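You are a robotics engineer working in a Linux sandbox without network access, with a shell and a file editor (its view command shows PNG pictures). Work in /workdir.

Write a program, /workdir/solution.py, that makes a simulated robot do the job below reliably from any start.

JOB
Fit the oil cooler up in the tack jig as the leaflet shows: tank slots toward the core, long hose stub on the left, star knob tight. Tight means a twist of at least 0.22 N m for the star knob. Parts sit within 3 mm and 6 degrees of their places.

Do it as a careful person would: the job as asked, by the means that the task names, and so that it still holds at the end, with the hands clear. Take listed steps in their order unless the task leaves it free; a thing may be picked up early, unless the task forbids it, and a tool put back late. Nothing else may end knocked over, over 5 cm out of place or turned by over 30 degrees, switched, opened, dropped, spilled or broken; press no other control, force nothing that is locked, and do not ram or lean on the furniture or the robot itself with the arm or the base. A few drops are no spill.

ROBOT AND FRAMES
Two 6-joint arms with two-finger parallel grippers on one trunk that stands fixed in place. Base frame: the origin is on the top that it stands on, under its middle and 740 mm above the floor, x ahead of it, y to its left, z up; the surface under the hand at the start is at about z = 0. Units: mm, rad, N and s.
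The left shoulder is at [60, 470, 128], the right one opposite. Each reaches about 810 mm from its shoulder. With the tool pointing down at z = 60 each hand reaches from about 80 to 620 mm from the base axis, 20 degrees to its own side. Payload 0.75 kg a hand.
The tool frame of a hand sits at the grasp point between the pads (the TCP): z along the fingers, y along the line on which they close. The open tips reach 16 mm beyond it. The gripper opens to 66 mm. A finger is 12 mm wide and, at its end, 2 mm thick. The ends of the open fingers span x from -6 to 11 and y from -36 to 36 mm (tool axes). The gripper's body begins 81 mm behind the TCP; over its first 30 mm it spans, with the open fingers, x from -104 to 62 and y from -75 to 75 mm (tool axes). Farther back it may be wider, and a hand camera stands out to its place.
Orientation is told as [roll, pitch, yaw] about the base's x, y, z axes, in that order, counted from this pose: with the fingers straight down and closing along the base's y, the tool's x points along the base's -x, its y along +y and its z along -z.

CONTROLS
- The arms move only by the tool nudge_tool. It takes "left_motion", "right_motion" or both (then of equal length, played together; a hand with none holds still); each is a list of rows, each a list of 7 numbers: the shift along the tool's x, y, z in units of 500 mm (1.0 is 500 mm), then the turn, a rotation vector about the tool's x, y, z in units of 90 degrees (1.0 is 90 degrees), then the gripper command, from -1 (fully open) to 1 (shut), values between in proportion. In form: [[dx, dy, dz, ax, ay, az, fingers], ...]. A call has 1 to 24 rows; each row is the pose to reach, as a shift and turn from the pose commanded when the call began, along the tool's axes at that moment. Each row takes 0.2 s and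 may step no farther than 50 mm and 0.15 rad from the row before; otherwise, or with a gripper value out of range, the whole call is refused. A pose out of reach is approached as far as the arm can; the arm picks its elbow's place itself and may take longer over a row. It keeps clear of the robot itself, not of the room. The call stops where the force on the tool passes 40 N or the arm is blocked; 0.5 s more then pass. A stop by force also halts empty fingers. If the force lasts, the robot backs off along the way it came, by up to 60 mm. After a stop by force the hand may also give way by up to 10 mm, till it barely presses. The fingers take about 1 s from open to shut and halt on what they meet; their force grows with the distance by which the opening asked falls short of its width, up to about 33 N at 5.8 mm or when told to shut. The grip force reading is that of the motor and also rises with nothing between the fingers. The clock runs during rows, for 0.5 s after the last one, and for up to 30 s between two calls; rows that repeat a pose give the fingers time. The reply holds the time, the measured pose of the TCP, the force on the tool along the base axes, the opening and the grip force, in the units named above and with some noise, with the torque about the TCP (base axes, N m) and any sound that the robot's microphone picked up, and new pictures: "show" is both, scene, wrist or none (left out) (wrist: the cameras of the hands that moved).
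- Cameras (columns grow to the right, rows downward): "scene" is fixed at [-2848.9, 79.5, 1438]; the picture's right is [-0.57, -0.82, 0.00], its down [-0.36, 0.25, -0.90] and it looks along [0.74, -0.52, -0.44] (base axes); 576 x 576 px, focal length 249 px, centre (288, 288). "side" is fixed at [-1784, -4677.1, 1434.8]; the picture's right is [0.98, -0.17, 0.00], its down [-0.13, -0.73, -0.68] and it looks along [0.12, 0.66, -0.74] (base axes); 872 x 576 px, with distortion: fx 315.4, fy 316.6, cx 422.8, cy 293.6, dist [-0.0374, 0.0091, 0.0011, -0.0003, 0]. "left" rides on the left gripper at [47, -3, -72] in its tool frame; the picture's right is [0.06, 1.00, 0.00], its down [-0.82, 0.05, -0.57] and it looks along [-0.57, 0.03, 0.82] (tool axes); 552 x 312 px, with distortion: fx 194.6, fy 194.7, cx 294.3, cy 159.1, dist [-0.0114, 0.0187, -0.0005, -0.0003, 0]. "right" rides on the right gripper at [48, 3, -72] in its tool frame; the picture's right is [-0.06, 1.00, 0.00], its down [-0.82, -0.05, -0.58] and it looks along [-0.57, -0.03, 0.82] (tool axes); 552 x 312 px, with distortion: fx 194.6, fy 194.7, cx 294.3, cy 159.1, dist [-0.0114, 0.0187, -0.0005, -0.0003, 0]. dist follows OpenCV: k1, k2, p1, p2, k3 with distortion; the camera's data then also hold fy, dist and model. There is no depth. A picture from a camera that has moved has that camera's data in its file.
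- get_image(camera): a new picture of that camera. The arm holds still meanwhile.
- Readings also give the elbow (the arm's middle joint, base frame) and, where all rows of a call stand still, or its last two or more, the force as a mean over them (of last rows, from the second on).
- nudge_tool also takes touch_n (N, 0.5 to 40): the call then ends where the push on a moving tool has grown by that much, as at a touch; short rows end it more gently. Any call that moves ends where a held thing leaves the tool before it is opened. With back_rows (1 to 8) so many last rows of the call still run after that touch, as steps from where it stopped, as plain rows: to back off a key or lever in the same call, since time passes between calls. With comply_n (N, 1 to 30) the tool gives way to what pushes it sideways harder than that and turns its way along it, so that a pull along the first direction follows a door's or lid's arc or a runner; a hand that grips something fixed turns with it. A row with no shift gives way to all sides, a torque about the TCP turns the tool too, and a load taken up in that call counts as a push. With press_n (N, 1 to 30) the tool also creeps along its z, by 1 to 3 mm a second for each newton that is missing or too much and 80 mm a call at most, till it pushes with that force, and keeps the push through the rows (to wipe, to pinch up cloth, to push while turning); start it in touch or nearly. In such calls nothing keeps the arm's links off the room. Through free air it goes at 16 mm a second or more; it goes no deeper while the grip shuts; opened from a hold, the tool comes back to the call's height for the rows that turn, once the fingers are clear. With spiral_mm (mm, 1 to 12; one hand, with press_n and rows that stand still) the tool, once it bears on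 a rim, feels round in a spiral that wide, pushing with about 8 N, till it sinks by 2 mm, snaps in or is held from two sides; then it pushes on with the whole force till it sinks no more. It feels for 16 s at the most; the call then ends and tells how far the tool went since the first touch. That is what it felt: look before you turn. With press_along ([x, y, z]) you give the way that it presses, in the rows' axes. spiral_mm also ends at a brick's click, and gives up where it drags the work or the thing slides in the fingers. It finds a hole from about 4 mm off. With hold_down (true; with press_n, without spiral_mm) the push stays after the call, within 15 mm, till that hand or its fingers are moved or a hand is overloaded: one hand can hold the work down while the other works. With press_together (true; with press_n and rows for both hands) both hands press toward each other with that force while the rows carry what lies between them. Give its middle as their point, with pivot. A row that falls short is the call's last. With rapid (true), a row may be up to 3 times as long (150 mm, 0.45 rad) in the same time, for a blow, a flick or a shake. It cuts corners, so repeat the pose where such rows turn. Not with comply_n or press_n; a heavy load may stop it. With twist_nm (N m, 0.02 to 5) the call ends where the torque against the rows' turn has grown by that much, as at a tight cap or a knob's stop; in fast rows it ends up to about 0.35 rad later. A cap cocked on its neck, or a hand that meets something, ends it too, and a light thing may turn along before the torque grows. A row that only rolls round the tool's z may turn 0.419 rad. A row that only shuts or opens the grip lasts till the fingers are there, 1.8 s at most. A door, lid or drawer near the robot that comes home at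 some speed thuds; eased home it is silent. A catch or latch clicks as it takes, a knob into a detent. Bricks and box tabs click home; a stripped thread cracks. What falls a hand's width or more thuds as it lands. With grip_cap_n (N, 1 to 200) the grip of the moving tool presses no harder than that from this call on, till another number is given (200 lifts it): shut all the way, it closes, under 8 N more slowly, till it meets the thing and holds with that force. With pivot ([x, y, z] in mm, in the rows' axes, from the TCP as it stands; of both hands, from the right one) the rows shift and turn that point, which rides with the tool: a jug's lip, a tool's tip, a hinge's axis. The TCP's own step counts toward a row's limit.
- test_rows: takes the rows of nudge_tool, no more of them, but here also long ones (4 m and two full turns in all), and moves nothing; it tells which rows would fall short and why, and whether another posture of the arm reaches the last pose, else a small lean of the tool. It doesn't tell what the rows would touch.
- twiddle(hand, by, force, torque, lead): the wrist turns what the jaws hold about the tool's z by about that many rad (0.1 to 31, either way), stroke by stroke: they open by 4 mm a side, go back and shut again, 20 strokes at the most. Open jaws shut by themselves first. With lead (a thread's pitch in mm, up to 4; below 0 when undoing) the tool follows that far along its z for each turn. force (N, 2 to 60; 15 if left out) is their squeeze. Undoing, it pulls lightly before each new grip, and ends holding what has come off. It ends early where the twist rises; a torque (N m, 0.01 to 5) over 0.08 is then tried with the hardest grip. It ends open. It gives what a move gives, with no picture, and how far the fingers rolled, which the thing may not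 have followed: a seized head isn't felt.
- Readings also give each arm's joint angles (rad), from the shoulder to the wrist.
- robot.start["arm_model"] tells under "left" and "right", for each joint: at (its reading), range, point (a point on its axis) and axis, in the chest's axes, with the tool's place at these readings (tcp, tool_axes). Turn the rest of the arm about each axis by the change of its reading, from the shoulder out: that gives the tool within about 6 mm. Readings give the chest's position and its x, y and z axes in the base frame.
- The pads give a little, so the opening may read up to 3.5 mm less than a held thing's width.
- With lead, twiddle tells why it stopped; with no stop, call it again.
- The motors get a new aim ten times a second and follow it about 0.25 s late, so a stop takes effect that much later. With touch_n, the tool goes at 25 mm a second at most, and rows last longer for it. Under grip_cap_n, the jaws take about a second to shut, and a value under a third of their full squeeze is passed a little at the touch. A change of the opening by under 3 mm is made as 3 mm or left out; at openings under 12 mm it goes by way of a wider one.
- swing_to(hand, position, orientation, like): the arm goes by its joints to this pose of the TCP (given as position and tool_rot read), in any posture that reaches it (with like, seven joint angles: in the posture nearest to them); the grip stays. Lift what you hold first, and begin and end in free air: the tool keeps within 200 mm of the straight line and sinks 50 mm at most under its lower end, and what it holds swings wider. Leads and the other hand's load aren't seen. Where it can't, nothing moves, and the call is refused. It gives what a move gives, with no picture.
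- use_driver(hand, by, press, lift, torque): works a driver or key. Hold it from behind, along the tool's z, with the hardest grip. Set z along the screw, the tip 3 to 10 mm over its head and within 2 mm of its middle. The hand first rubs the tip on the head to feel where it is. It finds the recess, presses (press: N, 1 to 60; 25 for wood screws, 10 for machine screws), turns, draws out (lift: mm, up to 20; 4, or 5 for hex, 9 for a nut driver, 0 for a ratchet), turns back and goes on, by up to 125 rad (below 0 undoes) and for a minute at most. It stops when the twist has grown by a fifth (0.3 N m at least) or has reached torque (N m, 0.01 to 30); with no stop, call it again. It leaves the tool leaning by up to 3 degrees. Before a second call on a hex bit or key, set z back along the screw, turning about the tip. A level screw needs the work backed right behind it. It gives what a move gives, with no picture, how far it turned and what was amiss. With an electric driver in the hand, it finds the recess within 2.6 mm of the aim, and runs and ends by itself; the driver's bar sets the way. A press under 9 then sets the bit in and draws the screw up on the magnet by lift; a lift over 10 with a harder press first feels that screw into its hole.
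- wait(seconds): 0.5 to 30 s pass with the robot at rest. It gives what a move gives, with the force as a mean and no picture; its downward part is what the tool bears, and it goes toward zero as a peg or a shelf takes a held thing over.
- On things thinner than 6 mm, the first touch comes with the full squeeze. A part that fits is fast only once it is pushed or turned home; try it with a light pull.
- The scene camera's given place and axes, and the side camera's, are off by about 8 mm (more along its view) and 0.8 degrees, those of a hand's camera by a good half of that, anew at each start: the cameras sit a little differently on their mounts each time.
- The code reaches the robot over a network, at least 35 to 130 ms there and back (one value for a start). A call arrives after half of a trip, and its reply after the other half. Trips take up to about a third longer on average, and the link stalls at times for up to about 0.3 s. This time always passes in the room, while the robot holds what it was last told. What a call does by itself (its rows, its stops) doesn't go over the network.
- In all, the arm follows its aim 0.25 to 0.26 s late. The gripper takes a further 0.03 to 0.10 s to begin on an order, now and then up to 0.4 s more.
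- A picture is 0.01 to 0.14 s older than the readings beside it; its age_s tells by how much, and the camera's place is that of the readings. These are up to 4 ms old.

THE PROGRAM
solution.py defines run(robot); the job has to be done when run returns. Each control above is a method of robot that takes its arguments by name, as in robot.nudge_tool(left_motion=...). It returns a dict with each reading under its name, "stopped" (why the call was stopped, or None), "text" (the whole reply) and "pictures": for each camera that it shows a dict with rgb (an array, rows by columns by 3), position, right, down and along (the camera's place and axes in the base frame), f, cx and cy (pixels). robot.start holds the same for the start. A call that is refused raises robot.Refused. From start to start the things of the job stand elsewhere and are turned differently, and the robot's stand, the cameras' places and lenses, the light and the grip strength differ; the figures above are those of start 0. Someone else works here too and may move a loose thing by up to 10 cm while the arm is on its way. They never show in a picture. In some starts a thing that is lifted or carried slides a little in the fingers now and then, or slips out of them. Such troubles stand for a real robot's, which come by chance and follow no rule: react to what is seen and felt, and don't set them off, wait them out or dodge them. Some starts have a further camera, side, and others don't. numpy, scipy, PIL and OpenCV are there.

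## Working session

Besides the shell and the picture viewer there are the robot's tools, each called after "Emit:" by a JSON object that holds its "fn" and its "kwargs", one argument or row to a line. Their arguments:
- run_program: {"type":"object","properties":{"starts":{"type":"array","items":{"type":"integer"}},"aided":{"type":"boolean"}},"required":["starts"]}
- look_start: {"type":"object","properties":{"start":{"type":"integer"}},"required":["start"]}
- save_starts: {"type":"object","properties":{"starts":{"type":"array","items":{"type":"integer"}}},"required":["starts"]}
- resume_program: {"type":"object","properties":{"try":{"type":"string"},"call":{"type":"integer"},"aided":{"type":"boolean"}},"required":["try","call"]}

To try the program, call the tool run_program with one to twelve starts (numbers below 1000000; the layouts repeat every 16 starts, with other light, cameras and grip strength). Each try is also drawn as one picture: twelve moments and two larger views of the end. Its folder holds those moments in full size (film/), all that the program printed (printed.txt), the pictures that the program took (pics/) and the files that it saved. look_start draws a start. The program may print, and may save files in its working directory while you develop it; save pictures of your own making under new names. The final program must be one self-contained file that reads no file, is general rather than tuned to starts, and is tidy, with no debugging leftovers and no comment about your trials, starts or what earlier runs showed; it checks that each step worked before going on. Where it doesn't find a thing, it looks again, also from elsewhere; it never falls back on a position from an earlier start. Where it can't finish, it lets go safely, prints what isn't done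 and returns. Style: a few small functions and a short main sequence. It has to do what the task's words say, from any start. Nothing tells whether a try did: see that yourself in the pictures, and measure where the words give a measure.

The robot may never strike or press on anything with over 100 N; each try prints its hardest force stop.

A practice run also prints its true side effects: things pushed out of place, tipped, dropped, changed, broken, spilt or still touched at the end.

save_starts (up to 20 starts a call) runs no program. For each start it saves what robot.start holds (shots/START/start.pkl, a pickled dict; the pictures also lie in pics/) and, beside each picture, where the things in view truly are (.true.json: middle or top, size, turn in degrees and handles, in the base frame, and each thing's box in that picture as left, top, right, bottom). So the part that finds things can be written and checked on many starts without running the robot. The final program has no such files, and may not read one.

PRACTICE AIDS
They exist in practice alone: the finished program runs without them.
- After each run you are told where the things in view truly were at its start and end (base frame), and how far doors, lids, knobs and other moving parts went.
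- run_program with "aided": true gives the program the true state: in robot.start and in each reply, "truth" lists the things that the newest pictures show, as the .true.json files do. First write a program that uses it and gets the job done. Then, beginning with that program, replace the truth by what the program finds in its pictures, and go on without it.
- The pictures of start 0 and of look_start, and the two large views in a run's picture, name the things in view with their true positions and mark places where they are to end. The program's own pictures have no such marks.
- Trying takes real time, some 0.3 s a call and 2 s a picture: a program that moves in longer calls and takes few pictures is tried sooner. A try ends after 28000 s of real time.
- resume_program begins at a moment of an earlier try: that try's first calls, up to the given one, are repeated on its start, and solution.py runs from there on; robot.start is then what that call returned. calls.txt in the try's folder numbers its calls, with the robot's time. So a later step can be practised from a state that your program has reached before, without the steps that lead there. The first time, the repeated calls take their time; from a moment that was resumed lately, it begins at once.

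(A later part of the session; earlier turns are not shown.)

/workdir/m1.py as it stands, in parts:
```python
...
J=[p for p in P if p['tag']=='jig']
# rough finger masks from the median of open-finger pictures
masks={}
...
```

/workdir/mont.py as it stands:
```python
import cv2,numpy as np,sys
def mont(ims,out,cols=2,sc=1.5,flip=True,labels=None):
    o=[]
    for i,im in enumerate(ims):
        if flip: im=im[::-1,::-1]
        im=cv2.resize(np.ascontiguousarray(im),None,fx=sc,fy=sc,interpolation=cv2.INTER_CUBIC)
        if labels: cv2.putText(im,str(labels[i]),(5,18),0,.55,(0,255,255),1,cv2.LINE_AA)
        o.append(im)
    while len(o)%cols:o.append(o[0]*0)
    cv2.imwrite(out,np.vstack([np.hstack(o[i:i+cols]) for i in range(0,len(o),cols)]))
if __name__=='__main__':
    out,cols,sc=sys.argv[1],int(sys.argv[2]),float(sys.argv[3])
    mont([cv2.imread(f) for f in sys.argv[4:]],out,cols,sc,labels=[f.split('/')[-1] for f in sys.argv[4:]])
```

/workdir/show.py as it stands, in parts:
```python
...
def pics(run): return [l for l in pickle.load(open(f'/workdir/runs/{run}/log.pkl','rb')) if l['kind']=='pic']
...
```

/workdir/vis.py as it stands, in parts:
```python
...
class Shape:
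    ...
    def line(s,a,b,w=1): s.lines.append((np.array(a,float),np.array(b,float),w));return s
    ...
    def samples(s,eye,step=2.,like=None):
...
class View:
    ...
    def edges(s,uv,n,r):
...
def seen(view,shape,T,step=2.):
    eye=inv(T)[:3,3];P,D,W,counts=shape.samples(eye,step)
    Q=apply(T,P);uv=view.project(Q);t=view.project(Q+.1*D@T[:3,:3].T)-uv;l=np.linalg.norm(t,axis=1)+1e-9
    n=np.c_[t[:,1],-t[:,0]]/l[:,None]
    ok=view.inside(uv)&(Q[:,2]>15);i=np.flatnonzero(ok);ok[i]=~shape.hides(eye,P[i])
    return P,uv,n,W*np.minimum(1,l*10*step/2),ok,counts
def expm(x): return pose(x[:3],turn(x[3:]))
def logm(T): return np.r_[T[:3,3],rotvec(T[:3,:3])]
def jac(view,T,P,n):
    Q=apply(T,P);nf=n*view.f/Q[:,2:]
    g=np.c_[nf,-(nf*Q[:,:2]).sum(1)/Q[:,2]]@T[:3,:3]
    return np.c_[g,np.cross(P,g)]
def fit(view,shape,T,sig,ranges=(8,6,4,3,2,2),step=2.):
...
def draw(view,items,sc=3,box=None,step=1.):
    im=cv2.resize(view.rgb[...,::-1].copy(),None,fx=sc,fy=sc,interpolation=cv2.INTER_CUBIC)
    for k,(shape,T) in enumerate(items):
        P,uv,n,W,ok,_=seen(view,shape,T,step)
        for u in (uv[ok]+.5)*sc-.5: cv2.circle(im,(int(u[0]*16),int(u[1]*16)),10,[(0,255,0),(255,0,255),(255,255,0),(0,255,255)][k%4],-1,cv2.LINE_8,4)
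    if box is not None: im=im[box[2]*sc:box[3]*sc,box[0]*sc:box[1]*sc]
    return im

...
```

```bash
cd /workdir; cat solution.py; cat ba.py; cat show.py; ls runs runs/007_start3 shots/0 shots/0/pics tmp
```

```text
import sys;sys.path.insert(0,'/workdir')
from kin import *
import pickle,json
rng=np.random.default_rng(0)
GP=[[x,y*s,z] for s in(1,-1) for x,y,z in ([-6,35,16],[11,35,16],[-12,45,-15],[17,45,-15],[-20,60,-50],[25,60,-50],[-104,75,-81],[62,75,-81],[0,75,-81],[-104,0,-81],[62,0,-60],[-50,75,-81])]
GP=np.array(GP,float)
def clear(T,things,m=14):
    P=GP@T[:3,:3].T+T[:3,3]
    if P[:,2].min()<m+8 or P[:,0].max()>600: return False
    for t in things:
        Q=(P-t['centre'])@rz(np.radians(t['yaw']))
        sz=np.array(t['size'])/2
        if t['name']=='tack jig':
            if ((np.abs(Q[:,:2])<sz[:2]+m).all(1)&(P[:,2]<40+m)).any():return False
            if ((np.abs(Q[:,0])<12+m+10)&(Q[:,1]>0)&(Q[:,1]<67+m)&(P[:,2]<125+m)).any():return False
        elif (np.abs(Q)<sz+m).all(1).any(): return False
    return True
def visit(A,T,tag):
    up=A.cmd.copy();up[:3,3]-=up[:3,2]*40;up[2,3]=max(up[2,3],150)
    if A.cmd[2,3]<150 and reach(A.h,up):A.line(up,hold=0)
    U=T.copy();U[:3,3]-=U[:3,2]*40;U[2,3]=max(U[2,3],160)
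    if T[2,3]<150:
        A.joints(U,hold=0);A.line(T,hold=2)
    else:A.joints(T,hold=2)
    A.pic(tag)
def ok(h,T,things):
    U=T.copy();U[:3,3]-=U[:3,2]*40;U[2,3]=max(U[2,3],160)
    return reach(h,T,.1) and reach(h,U,.1) and all(clear(between(T,U,k),things) for k in(0,.3,.6,1)) and abs(ik(h,T)[3])<1.4
def orbit(A,things,tag,c,n,dist,spread=0,tilt=(-35,15)):
    V=[]
    for i in range(n):
        for k in range(300):
            yaw=(i+rng.uniform(-.3,.3)*(1+k/30))*2*np.pi/n
            R=rz(yaw)@ry(np.radians(rng.uniform(*tilt)))@rx(np.radians(rng.uniform(-10,10)))@DOWN
            d=dist[0]+(dist[1]-dist[0])*(rng.uniform() if spread else k/300)
            T=pose(np.array(c)+[0,rng.uniform(-spread,spread),0]-R@[5+.0*d,0,d],R)
            if ok(A.h,T,things): V.append(T);break
    V.sort(key=lambda T:ik(A.h,T)[5])
    for T in V: visit(A,T,tag)
def run(robot):
  try:
    things=[t for t in json.load(open('/workdir/shots/3/pics/000_left.true.json'))['things']]
    L=Arm(robot,'left');R=Arm(robot,'right')
    R.joints(pose([200,-380,250],DOWN))
    for i in (0,2,3,6,7):
        t=things[i];orbit(L,things,t['name'],t['centre'],6,(45+t['size'][2]/2,160))
    orbit(L,things,'jig',[271,50,30],14,(70,200),80)
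    L.line(pose(L.cmd[:3,3]*[1,1,0]+[0,0,200],L.cmd[:3,:3]))
    L.joints(pose([200,380,250],DOWN))
    for i in (1,4,5,8,9):
        t=things[i];orbit(R,things,t['name'],t['centre'],6,(45+t['size'][2]/2,160))
    orbit(R,things,'jig',[271,0,30],12,(70,200),60)
    R.line(pose(R.cmd[:3,3]*[1,1,0]+[0,0,200],R.cmd[:3,:3]))
    R.joints(pose([280,-130,190],rpy([0,-1.0,np.pi/2])))
    for yaw in (0,np.pi/2,-np.pi/2):
        L.joints(pose([280,80,200],rpy([0,0,yaw])),g=-1,hold=3);R.pic('grip')
    for g in (-.5,0,.5,1):
        L.play([L.cmd]*5,g=g);L.pic('fingers');R.play([R.cmd]*5,g=g);R.pic('fingers')
  finally:
    pickle.dump(LOG,open('log.pkl','wb'))
from vis import *
def ba(build,par,fixed,views,Ts,sig,ranges=(4,3,2,2,1.5,1.5),step=1.,psig=2.,bias=False):
    par=dict(par);names=[k for k in par if k not in fixed];p0=dict(par);Ts=[T.copy() for T in Ts];T0=[T.copy() for T in Ts]
    L=np.diag(1/np.array(sig)**2);m=len(names);B=0
    for r in ranges:
        S=build(par);Sd=[build({**par,k:par[k]+.01}) for k in names];obs=[]
        for v,T in zip(views,Ts):
            P,uv,n,W,ok,c=seen(v,S,T,step);eye=inv(T)[:3,3]
            dP=np.stack([(s.samples(eye,step,c)[0]-P)[ok]/.01 for s in Sd],-1)
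            P,uv,n,W=P[ok],uv[ok],n[ok],W[ok];off,mg,sg=v.edges(uv,n,r)
            obs.append([P,dP,n,uv+off[:,None]*n,W*mg*mg/(mg*mg+100),np.sign(sg)*bias])
        for it in range(4):
            N=m+1+6*len(Ts);H=np.zeros((N,N));g=np.zeros(N);rs=[]
            H[:m,:m]=np.eye(m)/psig**2;g[:m]=[(p0[k]-par[k])/psig**2 for k in names];H[m,m]=1
            for i,(v,T,(P,dP,n,tgt,w0,sg)) in enumerate(zip(views,Ts,obs)):
                e=((tgt-v.project(apply(T,P)))*n).sum(1)+B*sg;w=w0/(1+(e/(.25*r))**2)**2*4;J=jac(v,T,P,n)
                J=np.c_[np.einsum('ni,nik->nk',J[:,:3],dP),-sg,J];ix=np.r_[:m+1,m+1+6*i:m+7+6*i]
                H[np.ix_(ix,ix)]+=J.T@(J*w[:,None]);g[ix]+=J.T@(w*e);k=ix[-6:]
                H[np.ix_(k,k)]+=L;g[k]-=L@logm(inv(T0[i])@T);rs.append(w.sum()/4/w0.sum())
            x=np.linalg.solve(H,g);B+=x[m]
            for j,k in enumerate(names):par[k]+=x[j]
            for i in range(len(Ts)):Ts[i]=Ts[i]@expm(x[m+1+6*i:m+7+6*i]);obs[i][0]=obs[i][0]+obs[i][1]@x[:m]
    sd=np.sqrt(np.diag(inv(H)))
    print(' '.join(f'{k}={par[k]:.2f}({sd[j]:.2f})' for j,k in enumerate(names)),'bias %.2f'%B);print(np.round(rs,2))
    return par,Ts
import pickle,sys,numpy as np
from mont import mont
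def pics(run): return [l for l in pickle.load(open(f'/workdir/runs/{run}/log.pkl','rb')) if l['kind']=='pic']
if __name__=='__main__':
    P=pics(sys.argv[1]); idx=eval(sys.argv[2]) ; cols=int(sys.argv[3]); sc=float(sys.argv[4])
    crop=eval(sys.argv[5]) if len(sys.argv)>5 else (0,552,0,312)
    mont([P[i]['pic']['rgb'][crop[2]:crop[3],crop[0]:crop[1],::-1] for i in idx],'/workdir/tmp/a.png',cols,sc,labels=[f"{i} {P[i]['h'][0]} {P[i]['tag']}" for i in idx])
runs:
002_start1
003_start0
004_start0
004_start3
005_start3
006_start3
007_start3

runs/007_start3:
calls.txt
film
film.png
log.pkl
pics
printed.txt
solution.py

shots/0:
pics
start.pkl

shots/0/pics:
000_left.json
000_left.png
000_left.true.json
000_right.json
000_right.png
000_right.true.json
000_scene.json
000_scene.png
000_scene.true.json
000_side.json
000_side.png
000_side.true.json

tmp:
D3.pkl
M3.pkl
a.png
a1.png
a2.png
a3.png
b.png
jigT.pkl
masks.pkl
st0.png
st1.png
st2.png
st3.png
```

```bash
cd /workdir; cat mont.py; for f in m6.py m7.py m8.py; do echo "== $f"; cat $f; done; cat shots/0/pics/000_left.true.json | head -60; cat shots/0/pics/000_left.json; tail -20 runs/007_start3/calls.txt
```

```text
import cv2,numpy as np,sys
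def mont(ims,out,cols=2,sc=1.5,flip=True,labels=None):
    o=[]
    for i,im in enumerate(ims):
        if flip: im=im[::-1,::-1]
        im=cv2.resize(np.ascontiguousarray(im),None,fx=sc,fy=sc,interpolation=cv2.INTER_CUBIC)
        if labels: cv2.putText(im,str(labels[i]),(5,18),0,.55,(0,255,255),1,cv2.LINE_AA)
        o.append(im)
    while len(o)%cols:o.append(o[0]*0)
    cv2.imwrite(out,np.vstack([np.hstack(o[i:i+cols]) for i in range(0,len(o),cols)]))
if __name__=='__main__':
    out,cols,sc=sys.argv[1],int(sys.argv[2]),float(sys.argv[3])
    mont([cv2.imread(f) for f in sys.argv[4:]],out,cols,sc,labels=[f.split('/')[-1] for f in sys.argv[4:]])
== m6.py
from shapes import *
from show import *
import pickle,sys
from scipy.optimize import least_squares
np.set_printoptions(suppress=True,linewidth=200,precision=2)
D=pickle.load(open('tmp/D3.pkl','rb'));P=pics('007_start3');J=[p for p in P if p['tag'] in('jig','grip')]
for h in('left','right'):
  M0=expm(np.array([logm(inv(p['read'])@View(p['pic']).given) for p in P if p['h']==h]).mean(0))
  d=[(x,p) for x,p in zip(D,J) if x[0]==h and x[4]>.6]
  for mode in('read','given','joints','mean'):
    def res(x):
        r=[]
        for (_,read,given,cam,q,cmd,Hs,T),p in d:
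            j=np.array(p['o'][h+'_joint angles'])[[0,1,3,4,5,6]]*([-1,1,1,-1,1,-1] if h=='left' else 1)
            qq={'read':ik(h,read),'given':ik(h,given@inv(M0)),'joints':j,'mean':(ik(h,read)+ik(h,given@inv(M0)))/2}[mode]
            E=inv(fk(h,qq+x[:6]/1000)@M0@expm(x[6:12]*[1,1,1,.001,.001,.001])@inv(M0))@cam@inv(M0)
            e=logm(E)*[1,1,1,1000,1000,1000];r+=list(e*[1,1,1,.2,.2,.2])
        return np.r_[r,x[:6]/50,x[6:9]/5,x[9:]/8]
    x=least_squares(res,np.zeros(12),loss='soft_l1').x;print(h,mode,x,res(x)[:-12].reshape(-1,6).std(0)*[1,1,1,5,5,5],(M0@expm(x[6:12]*[1,1,1,.001,.001,.001]))[:3,3])
  for p in [p for p in P if p['h']==h][-14:]:
    j=np.array(p['o'][h+'_joint angles'])[[0,1,3,4,5,6]]*([-1,1,1,-1,1,-1] if h=='left' else 1)
    print(p['tag'],((ik(h,View(p['pic']).given@inv(M0))-ik(h,p['read']))*1000).round(1),((j-ik(h,p['read']))*1000).round(1),((ik(h,p['read'])-ik(h,p['cmd']))*1000).round(0),p['pic']['age_s'])
== m7.py
from shapes import *
from show import *
P=pics('007_start3')
np.set_printoptions(suppress=True,linewidth=200,precision=2)
for h in('left','right'):
    M=np.array([logm(inv(p['read'])@View(p['pic']).given) for p in P if p['h']==h]);print(M.mean(0),M.std(0)*[1,1,1,1000,1000,1000])
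print([(p['h'],p['o'][p['h']+'_grip_width']) for p in P[88:]])
ims=[]
for i in(37,91,93):
    im=P[i]['pic']['rgb'][...,::-1];im=(255*(im/255.)**.5).astype(np.uint8)
    im=cv2.resize(im,None,fx=3,fy=3,interpolation=cv2.INTER_CUBIC)[270:]
    for x in range(0,552,20):cv2.putText(im,str(x),(x*3+1,12),0,.35,(0,255,255));cv2.line(im,(x*3+1,0),(x*3+1,20),(0,255,255))
    for y in range(100,312,20):cv2.putText(im,str(y),(0,y*3-269),0,.35,(0,255,255));cv2.line(im,(0,y*3-269),(20,y*3-269),(0,255,255))
    ims.append(im)
cv2.imwrite('tmp/a.png',np.vstack(ims))
== m8.py
from shapes import *
from show import *
from scipy.optimize import least_squares
P=pics('007_start3')
np.set_printoptions(suppress=True,linewidth=200,precision=2)
M0={h:expm(np.array([logm(inv(p['read'])@View(p['pic']).given) for p in P if p['h']==h]).mean(0)) for h in('left','right')}
k=np.array([1,1,1,.001,.001,.001])
M={'left':M0['left']@expm(k*[0.3,-3.1,5.2,2.7,-3.7,-1.9]),'right':M0['right']@expm(k*[-.07,5.16,4.87,-5.5,-9.5,-3.5])}
v=View(P[37]['pic']);W=[65.9,33.1,16.0]
pts={'p1':([(662,99),(775,104),(833,109)],[(1106,126),(1000,118),(942,115)]),
'p2':([(672,155),(779,162),(833,165)],[(1090,180),(986,176),(934,172)]),
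'p3':([(613,203),(741,211),(808,216)],[(1149,233),(1024,226),(960,222)]),
'p4':([(245,472),(527,481),(667,483)],[(1490,520),(1238,508),(1104,502)]),
'p5':([(250,310),(525,326),(668,332)],[(1500,368),(1256,358),(1124,352)]),
'p6':([None,(260,284),(410,288)],[None,(1540,348),(1395,345)]),
'far':([(482,600),(672,620),(720,640)],[(1246,640),(1090,640),(1010,650)])}
for n,(A,B) in pts.items():
    def res(x):
        r=[]
        for s,O in((-1,A),(1,B)):
            for w,o in zip(W,O):
                if o: r+=list(v.project(apply(inv(M['left']),np.array([x[0],s*(w/2+x[1]),x[2]])))-(np.array(o)/3+[-.33,89.67]))
        return r
    s=least_squares(res,[0,0,0]);print(n,s.x,np.abs(s.fun).max().round(1))
pickle.dump((M0,M),open('tmp/M3.pkl','wb'))
{"time_s": 0.0, "things": [{"name": "small core", "centre": [516.0, 384.0, 43.0], "size": [160.0, 40.0, 86.0], "yaw": 76.0, "tilt": 0, "foot_top_z": [0.0, 86.0], "box": [292, 162, 374, 220]}, {"name": "hold-down strap", "centre": [471.0, -207.0, 5.0], "size": [26.0, 94.0, 10.0], "yaw": -119.0, "tilt": 0, "foot_top_z": [0.0, 10.0], "box": [50, 118, 72, 156]}, {"name": "foot plate", "centre": [246.0, 264.0, 8.0], "size": [62.0, 40.0, 16.0], "yaw": 83.0, "tilt": 0, "foot_top_z": [0.0, 16.0], "box": [263, 23, 303, 59]}, {"name": "slotted tank", "centre": [428.0, 387.0, 38.0], "size": [36.0, 40.0, 76.0], "yaw": -21.0, "tilt": 0, "foot_top_z": [0.0, 76.0], "box": [323, 134, 357, 175]}, {"name": "tank lid", "centre": [481.0, 98.0, 6.0], "size": [36.0, 40.0, 12.0], "yaw": 107.0, "tilt": 0, "foot_top_z": [0.0, 12.0]}, {"name": "slotted tank", "centre": [342.0, -149.0, 38.0], "size": [36.0, 40.0, 76.0], "yaw": 43.0, "tilt": 0, "foot_top_z": [0.0, 76.0], "box": [-6, 57, 74, 103]}, {"name": "tank lid", "centre": [413.0, -71.0, 6.0], "size": [36.0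, 40.0, 12.0], "yaw": -164.0, "tilt": 0, "foot_top_z": [0.0, 12.0], "box": [99, 110, 130, 131]}, {"name": "long hose stub", "centre": [261.0, 409.0, 22.0], "size": [26.0, 26.0, 44.0], "yaw": 125.0, "tilt": 0, "foot_top_z": [0.0, 44.0], "box": [360, 50, 381, 68]}, {"name": "short threaded boss", "centre": [483.0, -329.0, 12.0], "size": [26.0, 26.0, 24.0], "yaw": -110.0, "tilt": 0, "foot_top_z": [0.0, 24.0], "box": [-1, 135, 7, 146]}, {"name": "star knob", "centre": [261.0, -250.0, 14.0], "size": [42.0, 38.0, 27.0], "yaw": -150.0, "tilt": 0, "foot_top_z": [0.0, 27.0]}, {"name": "tack jig", "centre": [271.0, 50.0, 61.0], "size": [310.0, 135.0, 122.0], "yaw": -90.0, "tilt": 0, "foot_top_z": [0.0, 122.0], "box": [27, -12, 250, 96]}, {"name": "leaflet", "centre": [701.0, 68.0, 133.0], "size": [420.0, 193.0, 265.0], "yaw": -89.0, "tilt": 0, "foot_top_z": [0.0, 265.0], "box": [56, 193, 281, 327]}]}{"position": [247.9, 294.2, 376.0], "right": [-0.0594, 0.9982, 0.0084], "down": [0.8228, 0.0443, 0.5665], "along": [0.5651, 0.0405, -0.824], "f": 194.6, "cx": 294.3, "cy": 159.1, "fy": 194.7, "dist": [-0.0114, 0.0187, -0.0005, -0.0003, 0], "model": "radial", "age_s": 0.047}326 477.1 s get_image
327 482.6 s nudge_tool
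328 483.6 s nudge_tool
329 483.8 s get_image
330 485.6 s nudge_tool
331 485.7 s get_image
332 487.5 s nudge_tool
333 487.6 s get_image
334 489.4 s nudge_tool
335 489.5 s get_image
336 491.3 s nudge_tool
337 491.4 s get_image
338 493.2 s nudge_tool
339 493.3 s get_image
340 495.1 s nudge_tool
341 495.2 s get_image
342 497.0 s nudge_tool
343 497.1 s get_image
344 498.9 s nudge_tool
345 499.0 s get_image
```

```bash
cd /workdir; python3 show.py 007_start3 "[0,7,13,19,26,31,35,46,52,58,64,70]" 3 1.0
```

```text
(no output)
```

View /workdir/tmp/a.png

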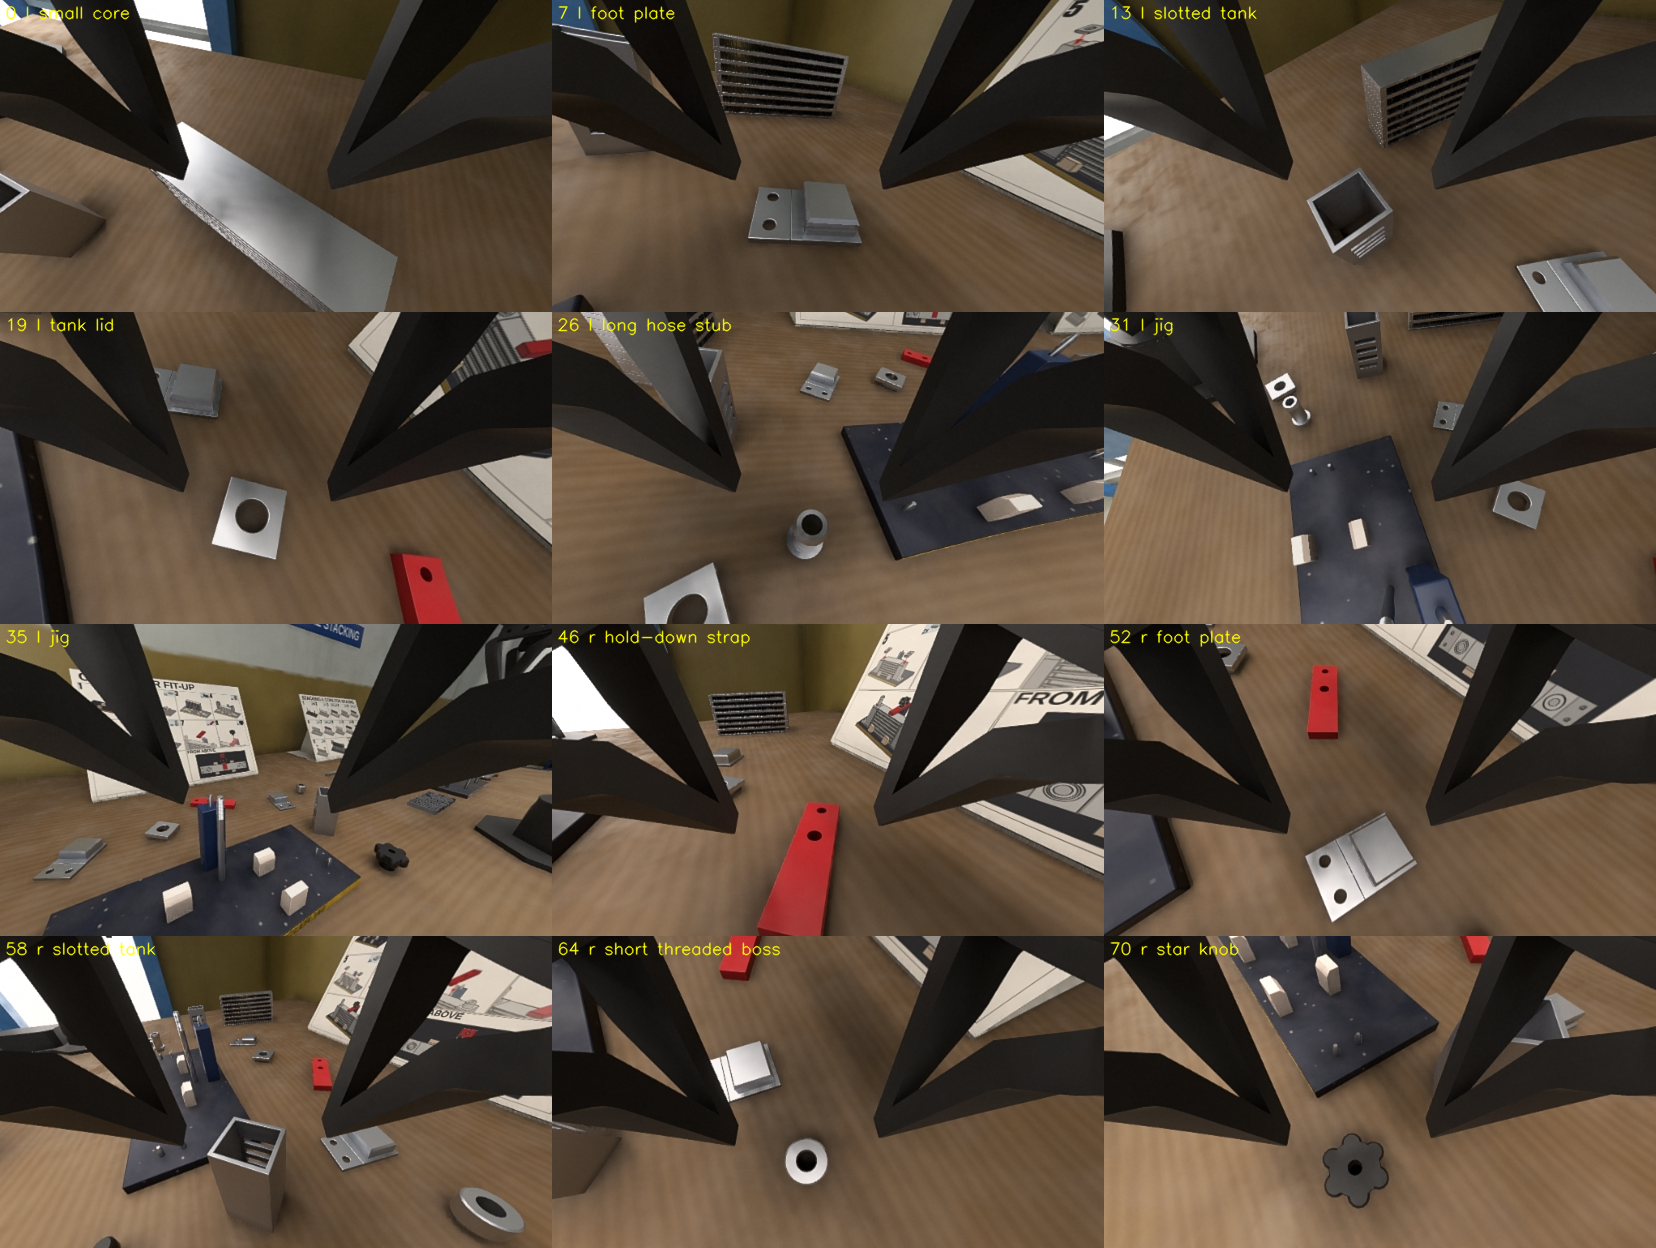

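```bash
cd /workdir; python3 m7.py
```

```text
[ 47.52  -2.87 -70.66  -0.49  -0.46   1.46] [0.55 0.44 0.19 0.73 0.74 0.68]
[ 47.41   2.69 -72.19  -0.47  -0.5    1.57] [0.87 0.99 0.49 0.94 0.7  0.67]
[('right', 65.9), ('left', 49.9), ('right', 49.9), ('left', 33.1), ('right', 33.1), ('left', 16.0), ('right', 17.2), ('left', 0.0), ('right', 0.0)]
```

View /workdir/tmp/a.png

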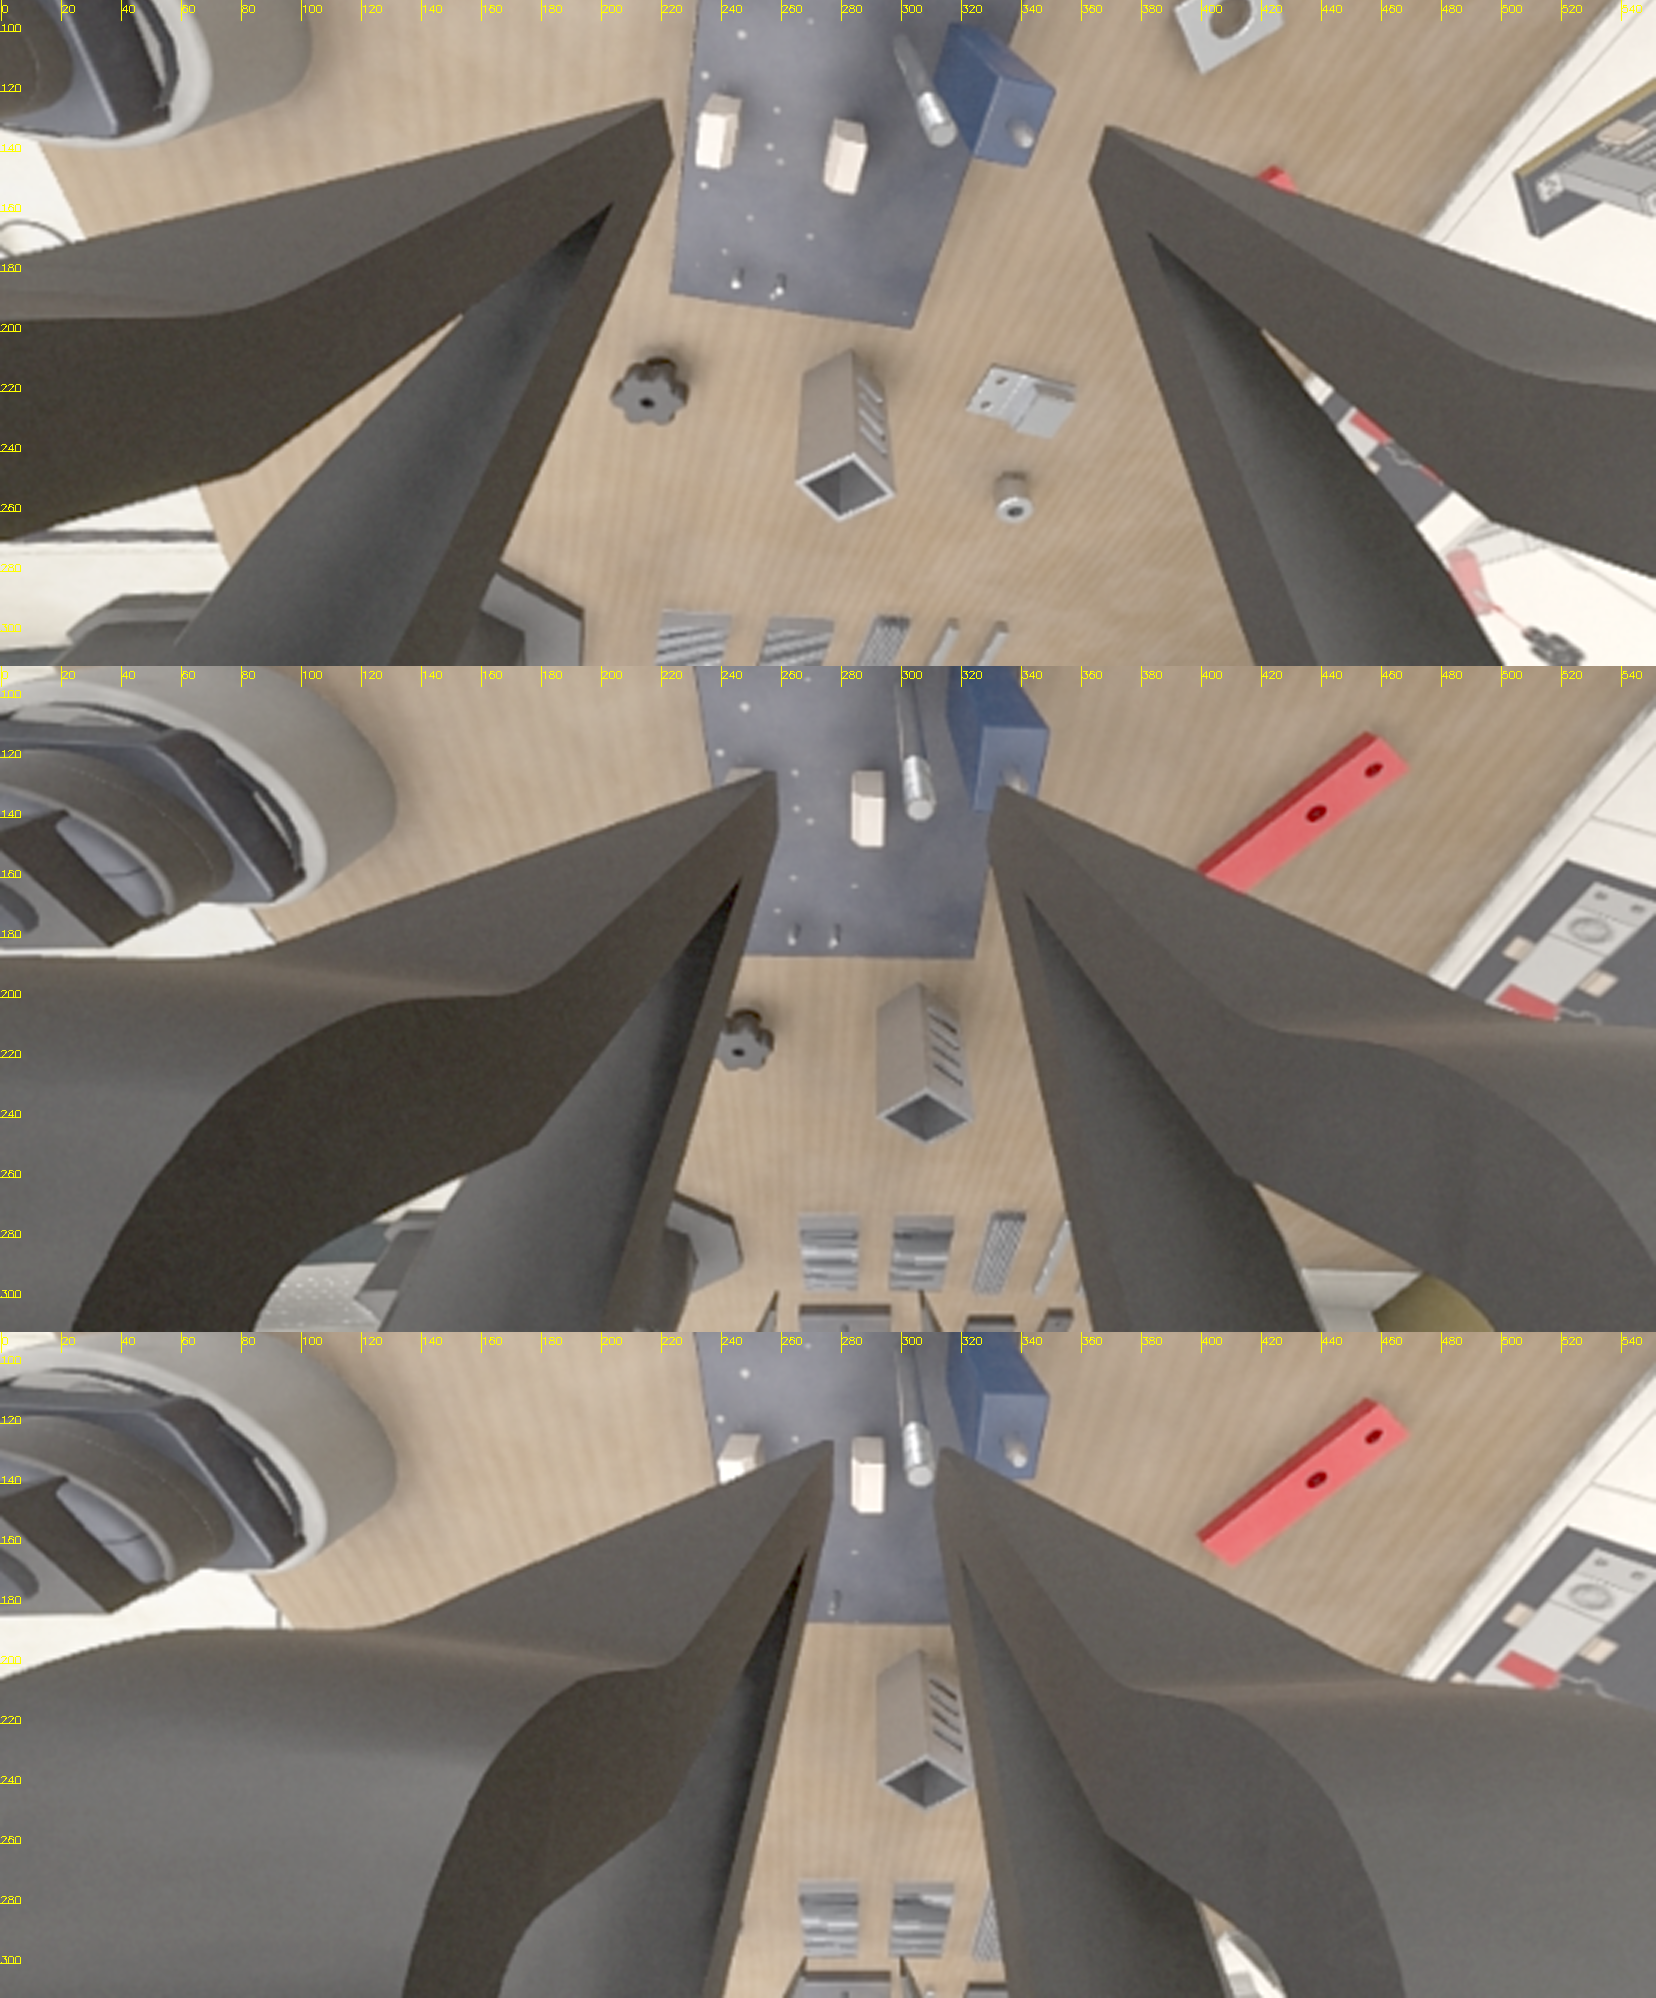

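```bash
cd /workdir; cat > m9.py <<'EOF'
from shapes import *
from show import *
import pickle
np.set_printoptions(suppress=True,linewidth=200,precision=2)
P=pics('007_start3');M0,M=pickle.load(open('tmp/M3.pkl','rb'))
par=dict(ax=9.2,ay=1.5,tz=14.2,bx=23.,by=18.,tx=-.2,ty=0.,tz2=13.5,fx=-21.,fy=5.5,cx=7,cy=4.,dx=10.7,dy=6.)
def build(p,w):
    s=Shape()
    for k in(1,-1):
        f=lambda x,y,z:(x,k*(w/2+y),z)
        s.line(f(p['ax'],p['ay'],p['tz']),f(p['bx'],p['by'],-38))
        s.line(f(p['ax'],p['ty'],p['tz']),f(p['tx'],p['ty'],p['tz2']),3)
        s.line(f(p['tx'],p['ty'],p['tz2']),f(p['fx'],p['fy'],-35))
        if w>60:s.line(f(p['cx'],p['cy'],-30),f(p['dx'],p['dy'],-43))
    return s
groups=[]
for h in('left','right'):
    V=[(View(p['pic']),p['o'][h+'_grip_width']) for p in P if p['h']==h and (p['tag']=='fingers' or p['tag']=='jig')]
    V=[v for v in V[:3]+V[-4:] if v[1]>5]
    groups.append([V,inv(M[h]),inv(M[h]),[.7,.7,2,.004,.004,.004]])
for s in range(16):
    o=pickle.load(open(f'shots/{s}/start.pkl','rb'))
    for h in('left','right'):
        groups.append([[(View(o['pictures'][h]),o[h+'_grip_width'])],inv(M0[h]),inv(M0[h]),[4,4,4,.008,.008,.008]])
for g in groups[2:]:
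    v,w=g[0][0];g[1]=fit(v,build(par,w),g[1],[5,5,5,.01,.01,.01],(30,20,12,8,5,3),1.)[0]
names=list(par);p0=dict(par);m=len(names)
for r in(6,4,3,2,2,1.5,1.5):
    N=m+6*len(groups);H=np.zeros((N,N));G=np.zeros(N);H[:m,:m]=np.eye(m)/25;G[:m]=[(p0[k]-par[k])/25 for k in names];rs=[]
    for i,(V,T,T0,sig) in enumerate(groups):
        ix=np.r_[:m,m+6*i:m+6+6*i];L=np.diag(1/np.array(sig)**2);k=ix[-6:]
        H[np.ix_(k,k)]+=L;G[k]-=L@logm(inv(T0)@T)
        for v,w in V:
            Q,uv,n,W,ok,c=seen(v,build(par,w),T,1.)
            dP=np.stack([(build({**par,k:par[k]+.01},w).samples(None,1.,c)[0]-Q)[ok]/.01 for k in names],-1)
            Q,uv,n,W=Q[ok],uv[ok],n[ok],W[ok];e,mg,sg=v.edges(uv,n,r);w0=W*mg*mg/(mg*mg+100);wt=w0/(1+(e/(.25*r))**2)**2
            J=jac(v,T,Q,n);J=np.c_[np.einsum('ni,nik->nk',J[:,:3],dP),J]
            H[np.ix_(ix,ix)]+=J.T@(J*wt[:,None]);G[ix]+=J.T@(wt*e);rs.append(wt.sum()/W.sum())
    x=np.linalg.solve(H,G)
    for j,k in enumerate(names):par[k]+=x[j]
    for i,g in enumerate(groups):g[1]=g[1]@expm(x[m+6*i:m+6+6*i])
sd=np.sqrt(np.diag(inv(H)))
print(' '.join(f'{k}={par[k]:.2f}({sd[j]:.2f})' for j,k in enumerate(names)));print(np.round(rs,2))
for g in groups: print(logm(inv(g[2]@inv(g[1])))*[1,1,1,1000,1000,1000], inv(g[1])[:3,3])
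mont([draw(g[0][-1][0],[(build(par,g[0][-1][1]),g[1])],2) for g in groups[:6]],'tmp/a.png',2,.8,False)
EOF
python3 m9.py
```

```text
ax=8.62(0.42) ay=2.26(0.41) tz=13.75(0.54) bx=19.69(0.44) by=22.96(0.40) tx=-1.09(0.41) ty=-0.15(0.05) tz2=13.78(0.54) fx=-18.60(0.47) fy=4.67(0.10) cx=3.21(0.69) cy=7.78(0.70) dx=9.98(0.58) dy=5.61(0.49)
[0.65 0.62 0.62 0.77 0.75 0.54 0.36 0.36 0.39 0.32 0.44 0.45 0.81 0.68 0.7  0.73 0.74 0.76 0.76 0.72 0.66 0.77 0.77 0.67 0.67 0.75 0.8  0.74 0.69 0.76 0.71 0.68 0.73 0.79 0.7  0.77 0.8  0.71 0.76
 0.64 0.67 0.76 0.22 0.73]
[ 0.23 -0.82  0.42 -2.96 -1.28  2.35] [ 46.64  -2.74 -65.43]
[ 0.34 -1.64  1.5  -7.68 -2.02  4.97] [ 39.94   1.87 -73.34]
[ 0.76 -1.23  1.5   1.49  1.35 -1.88] [ 47.34  -3.62 -72.59]
[-1.84  0.96  2.33  7.48 -0.21 -6.57] [ 49.43   4.66 -73.53]
[ 1.    1.33 -2.77 -5.82 -2.32  1.71] [ 46.97  -3.83 -67.62]
[ 0.03  0.32  0.03 -3.68  1.09 -5.88] [ 47.69   2.68 -72.03]
[ 4.08  0.   -3.15  7.92  0.63  6.99] [ 45.43  -6.82 -68.11]
[ 1.61 -3.35 -1.43  5.74 -1.79  5.07] [ 43.95   0.89 -72.97]
[-0.    2.42 -4.78 -3.2   1.61  3.95] [ 46.77  -2.84 -65.35]
[ 0.47 -5.54 -3.67  9.02  6.23  5.85] [ 40.81   1.84 -72.43]
[-1.86  3.15  1.37 -0.44 -2.27 -5.  ] [ 50.99  -1.2  -69.98]
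[ 4.56 -0.5  -3.7   5.77  3.3   2.62] [ 45.13  -2.03 -69.49]
[-3.94  2.23  2.28  8.13 -2.35  2.  ] [ 50.9    0.87 -71.22]
[ 4.61  1.   -0.92 -2.61  6.89 -8.31] [ 48.03  -1.89 -70.86]
[-0.29 -2.75  2.87 -0.49 -0.53 -8.97] [ 46.94  -2.57 -74.59]
[2.84 3.48 4.05 2.85 7.89 3.52] [ 52.75   0.17 -73.51]
[-4.26  3.95  5.54 -6.21 -3.33  4.46] [ 54.19   0.96 -72.96]
[ 4.93 -1.12 -0.18  6.21  0.83 -6.41] [ 46.72  -2.3  -72.68]
[ 0.17 -0.56 -7.02  6.23 -3.31 10.45] [ 42.99  -2.74 -65.26]
[ 0.23 -0.26  2.99 -0.94 10.01  0.07] [ 48.93   2.57 -74.78]
[-1.13  1.34 10.37 -2.22 -0.99 -3.98] [ 54.62  -2.17 -78.39]
[-1.17  4.76 -0.26 -8.14 10.62  5.81] [ 51.11   4.04 -69.26]
[ 0.84 -1.17 -1.43  0.56 -5.43 -1.48] [ 45.7   -3.59 -70.16]
[-2.04  3.15 -0.29 -2.95  6.21 -2.34] [ 49.69   4.87 -70.14]
[ 0.72  3.09 -1.51 -2.9   4.57 -5.48] [ 49.15  -3.67 -67.65]
[ 1.64  5.61 -4.21  4.84  4.97  4.2 ] [ 49.64   1.13 -65.52]
[-3.49 -3.11 10.33  7.48  0.16 -2.69] [ 51.19   0.4  -80.87]
[-1.91 -1.35  2.5  -3.41 -0.18 -1.17] [ 47.62   4.61 -75.01]
[ 2.28  0.11 -6.77 12.47 -0.96  0.62] [ 43.52  -4.9  -65.11]
[ 3.36 -0.24  0.73  1.24  0.85  3.47] [ 47.83  -0.65 -72.94]
[ -0.74   1.08 -14.04   1.8   -5.63   4.7 ] [ 40.38  -1.62 -58.57]
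[-2.07  0.56 -3.44  0.58  2.48  2.22] [ 45.77   4.66 -69.05]
[  1.17   4.14 -12.17  -1.74  -2.16   2.74] [ 43.86  -3.81 -58.31]
[ 3.75  1.2  11.57  2.86  2.91 -1.89] [ 55.29  -0.57 -80.95]
```

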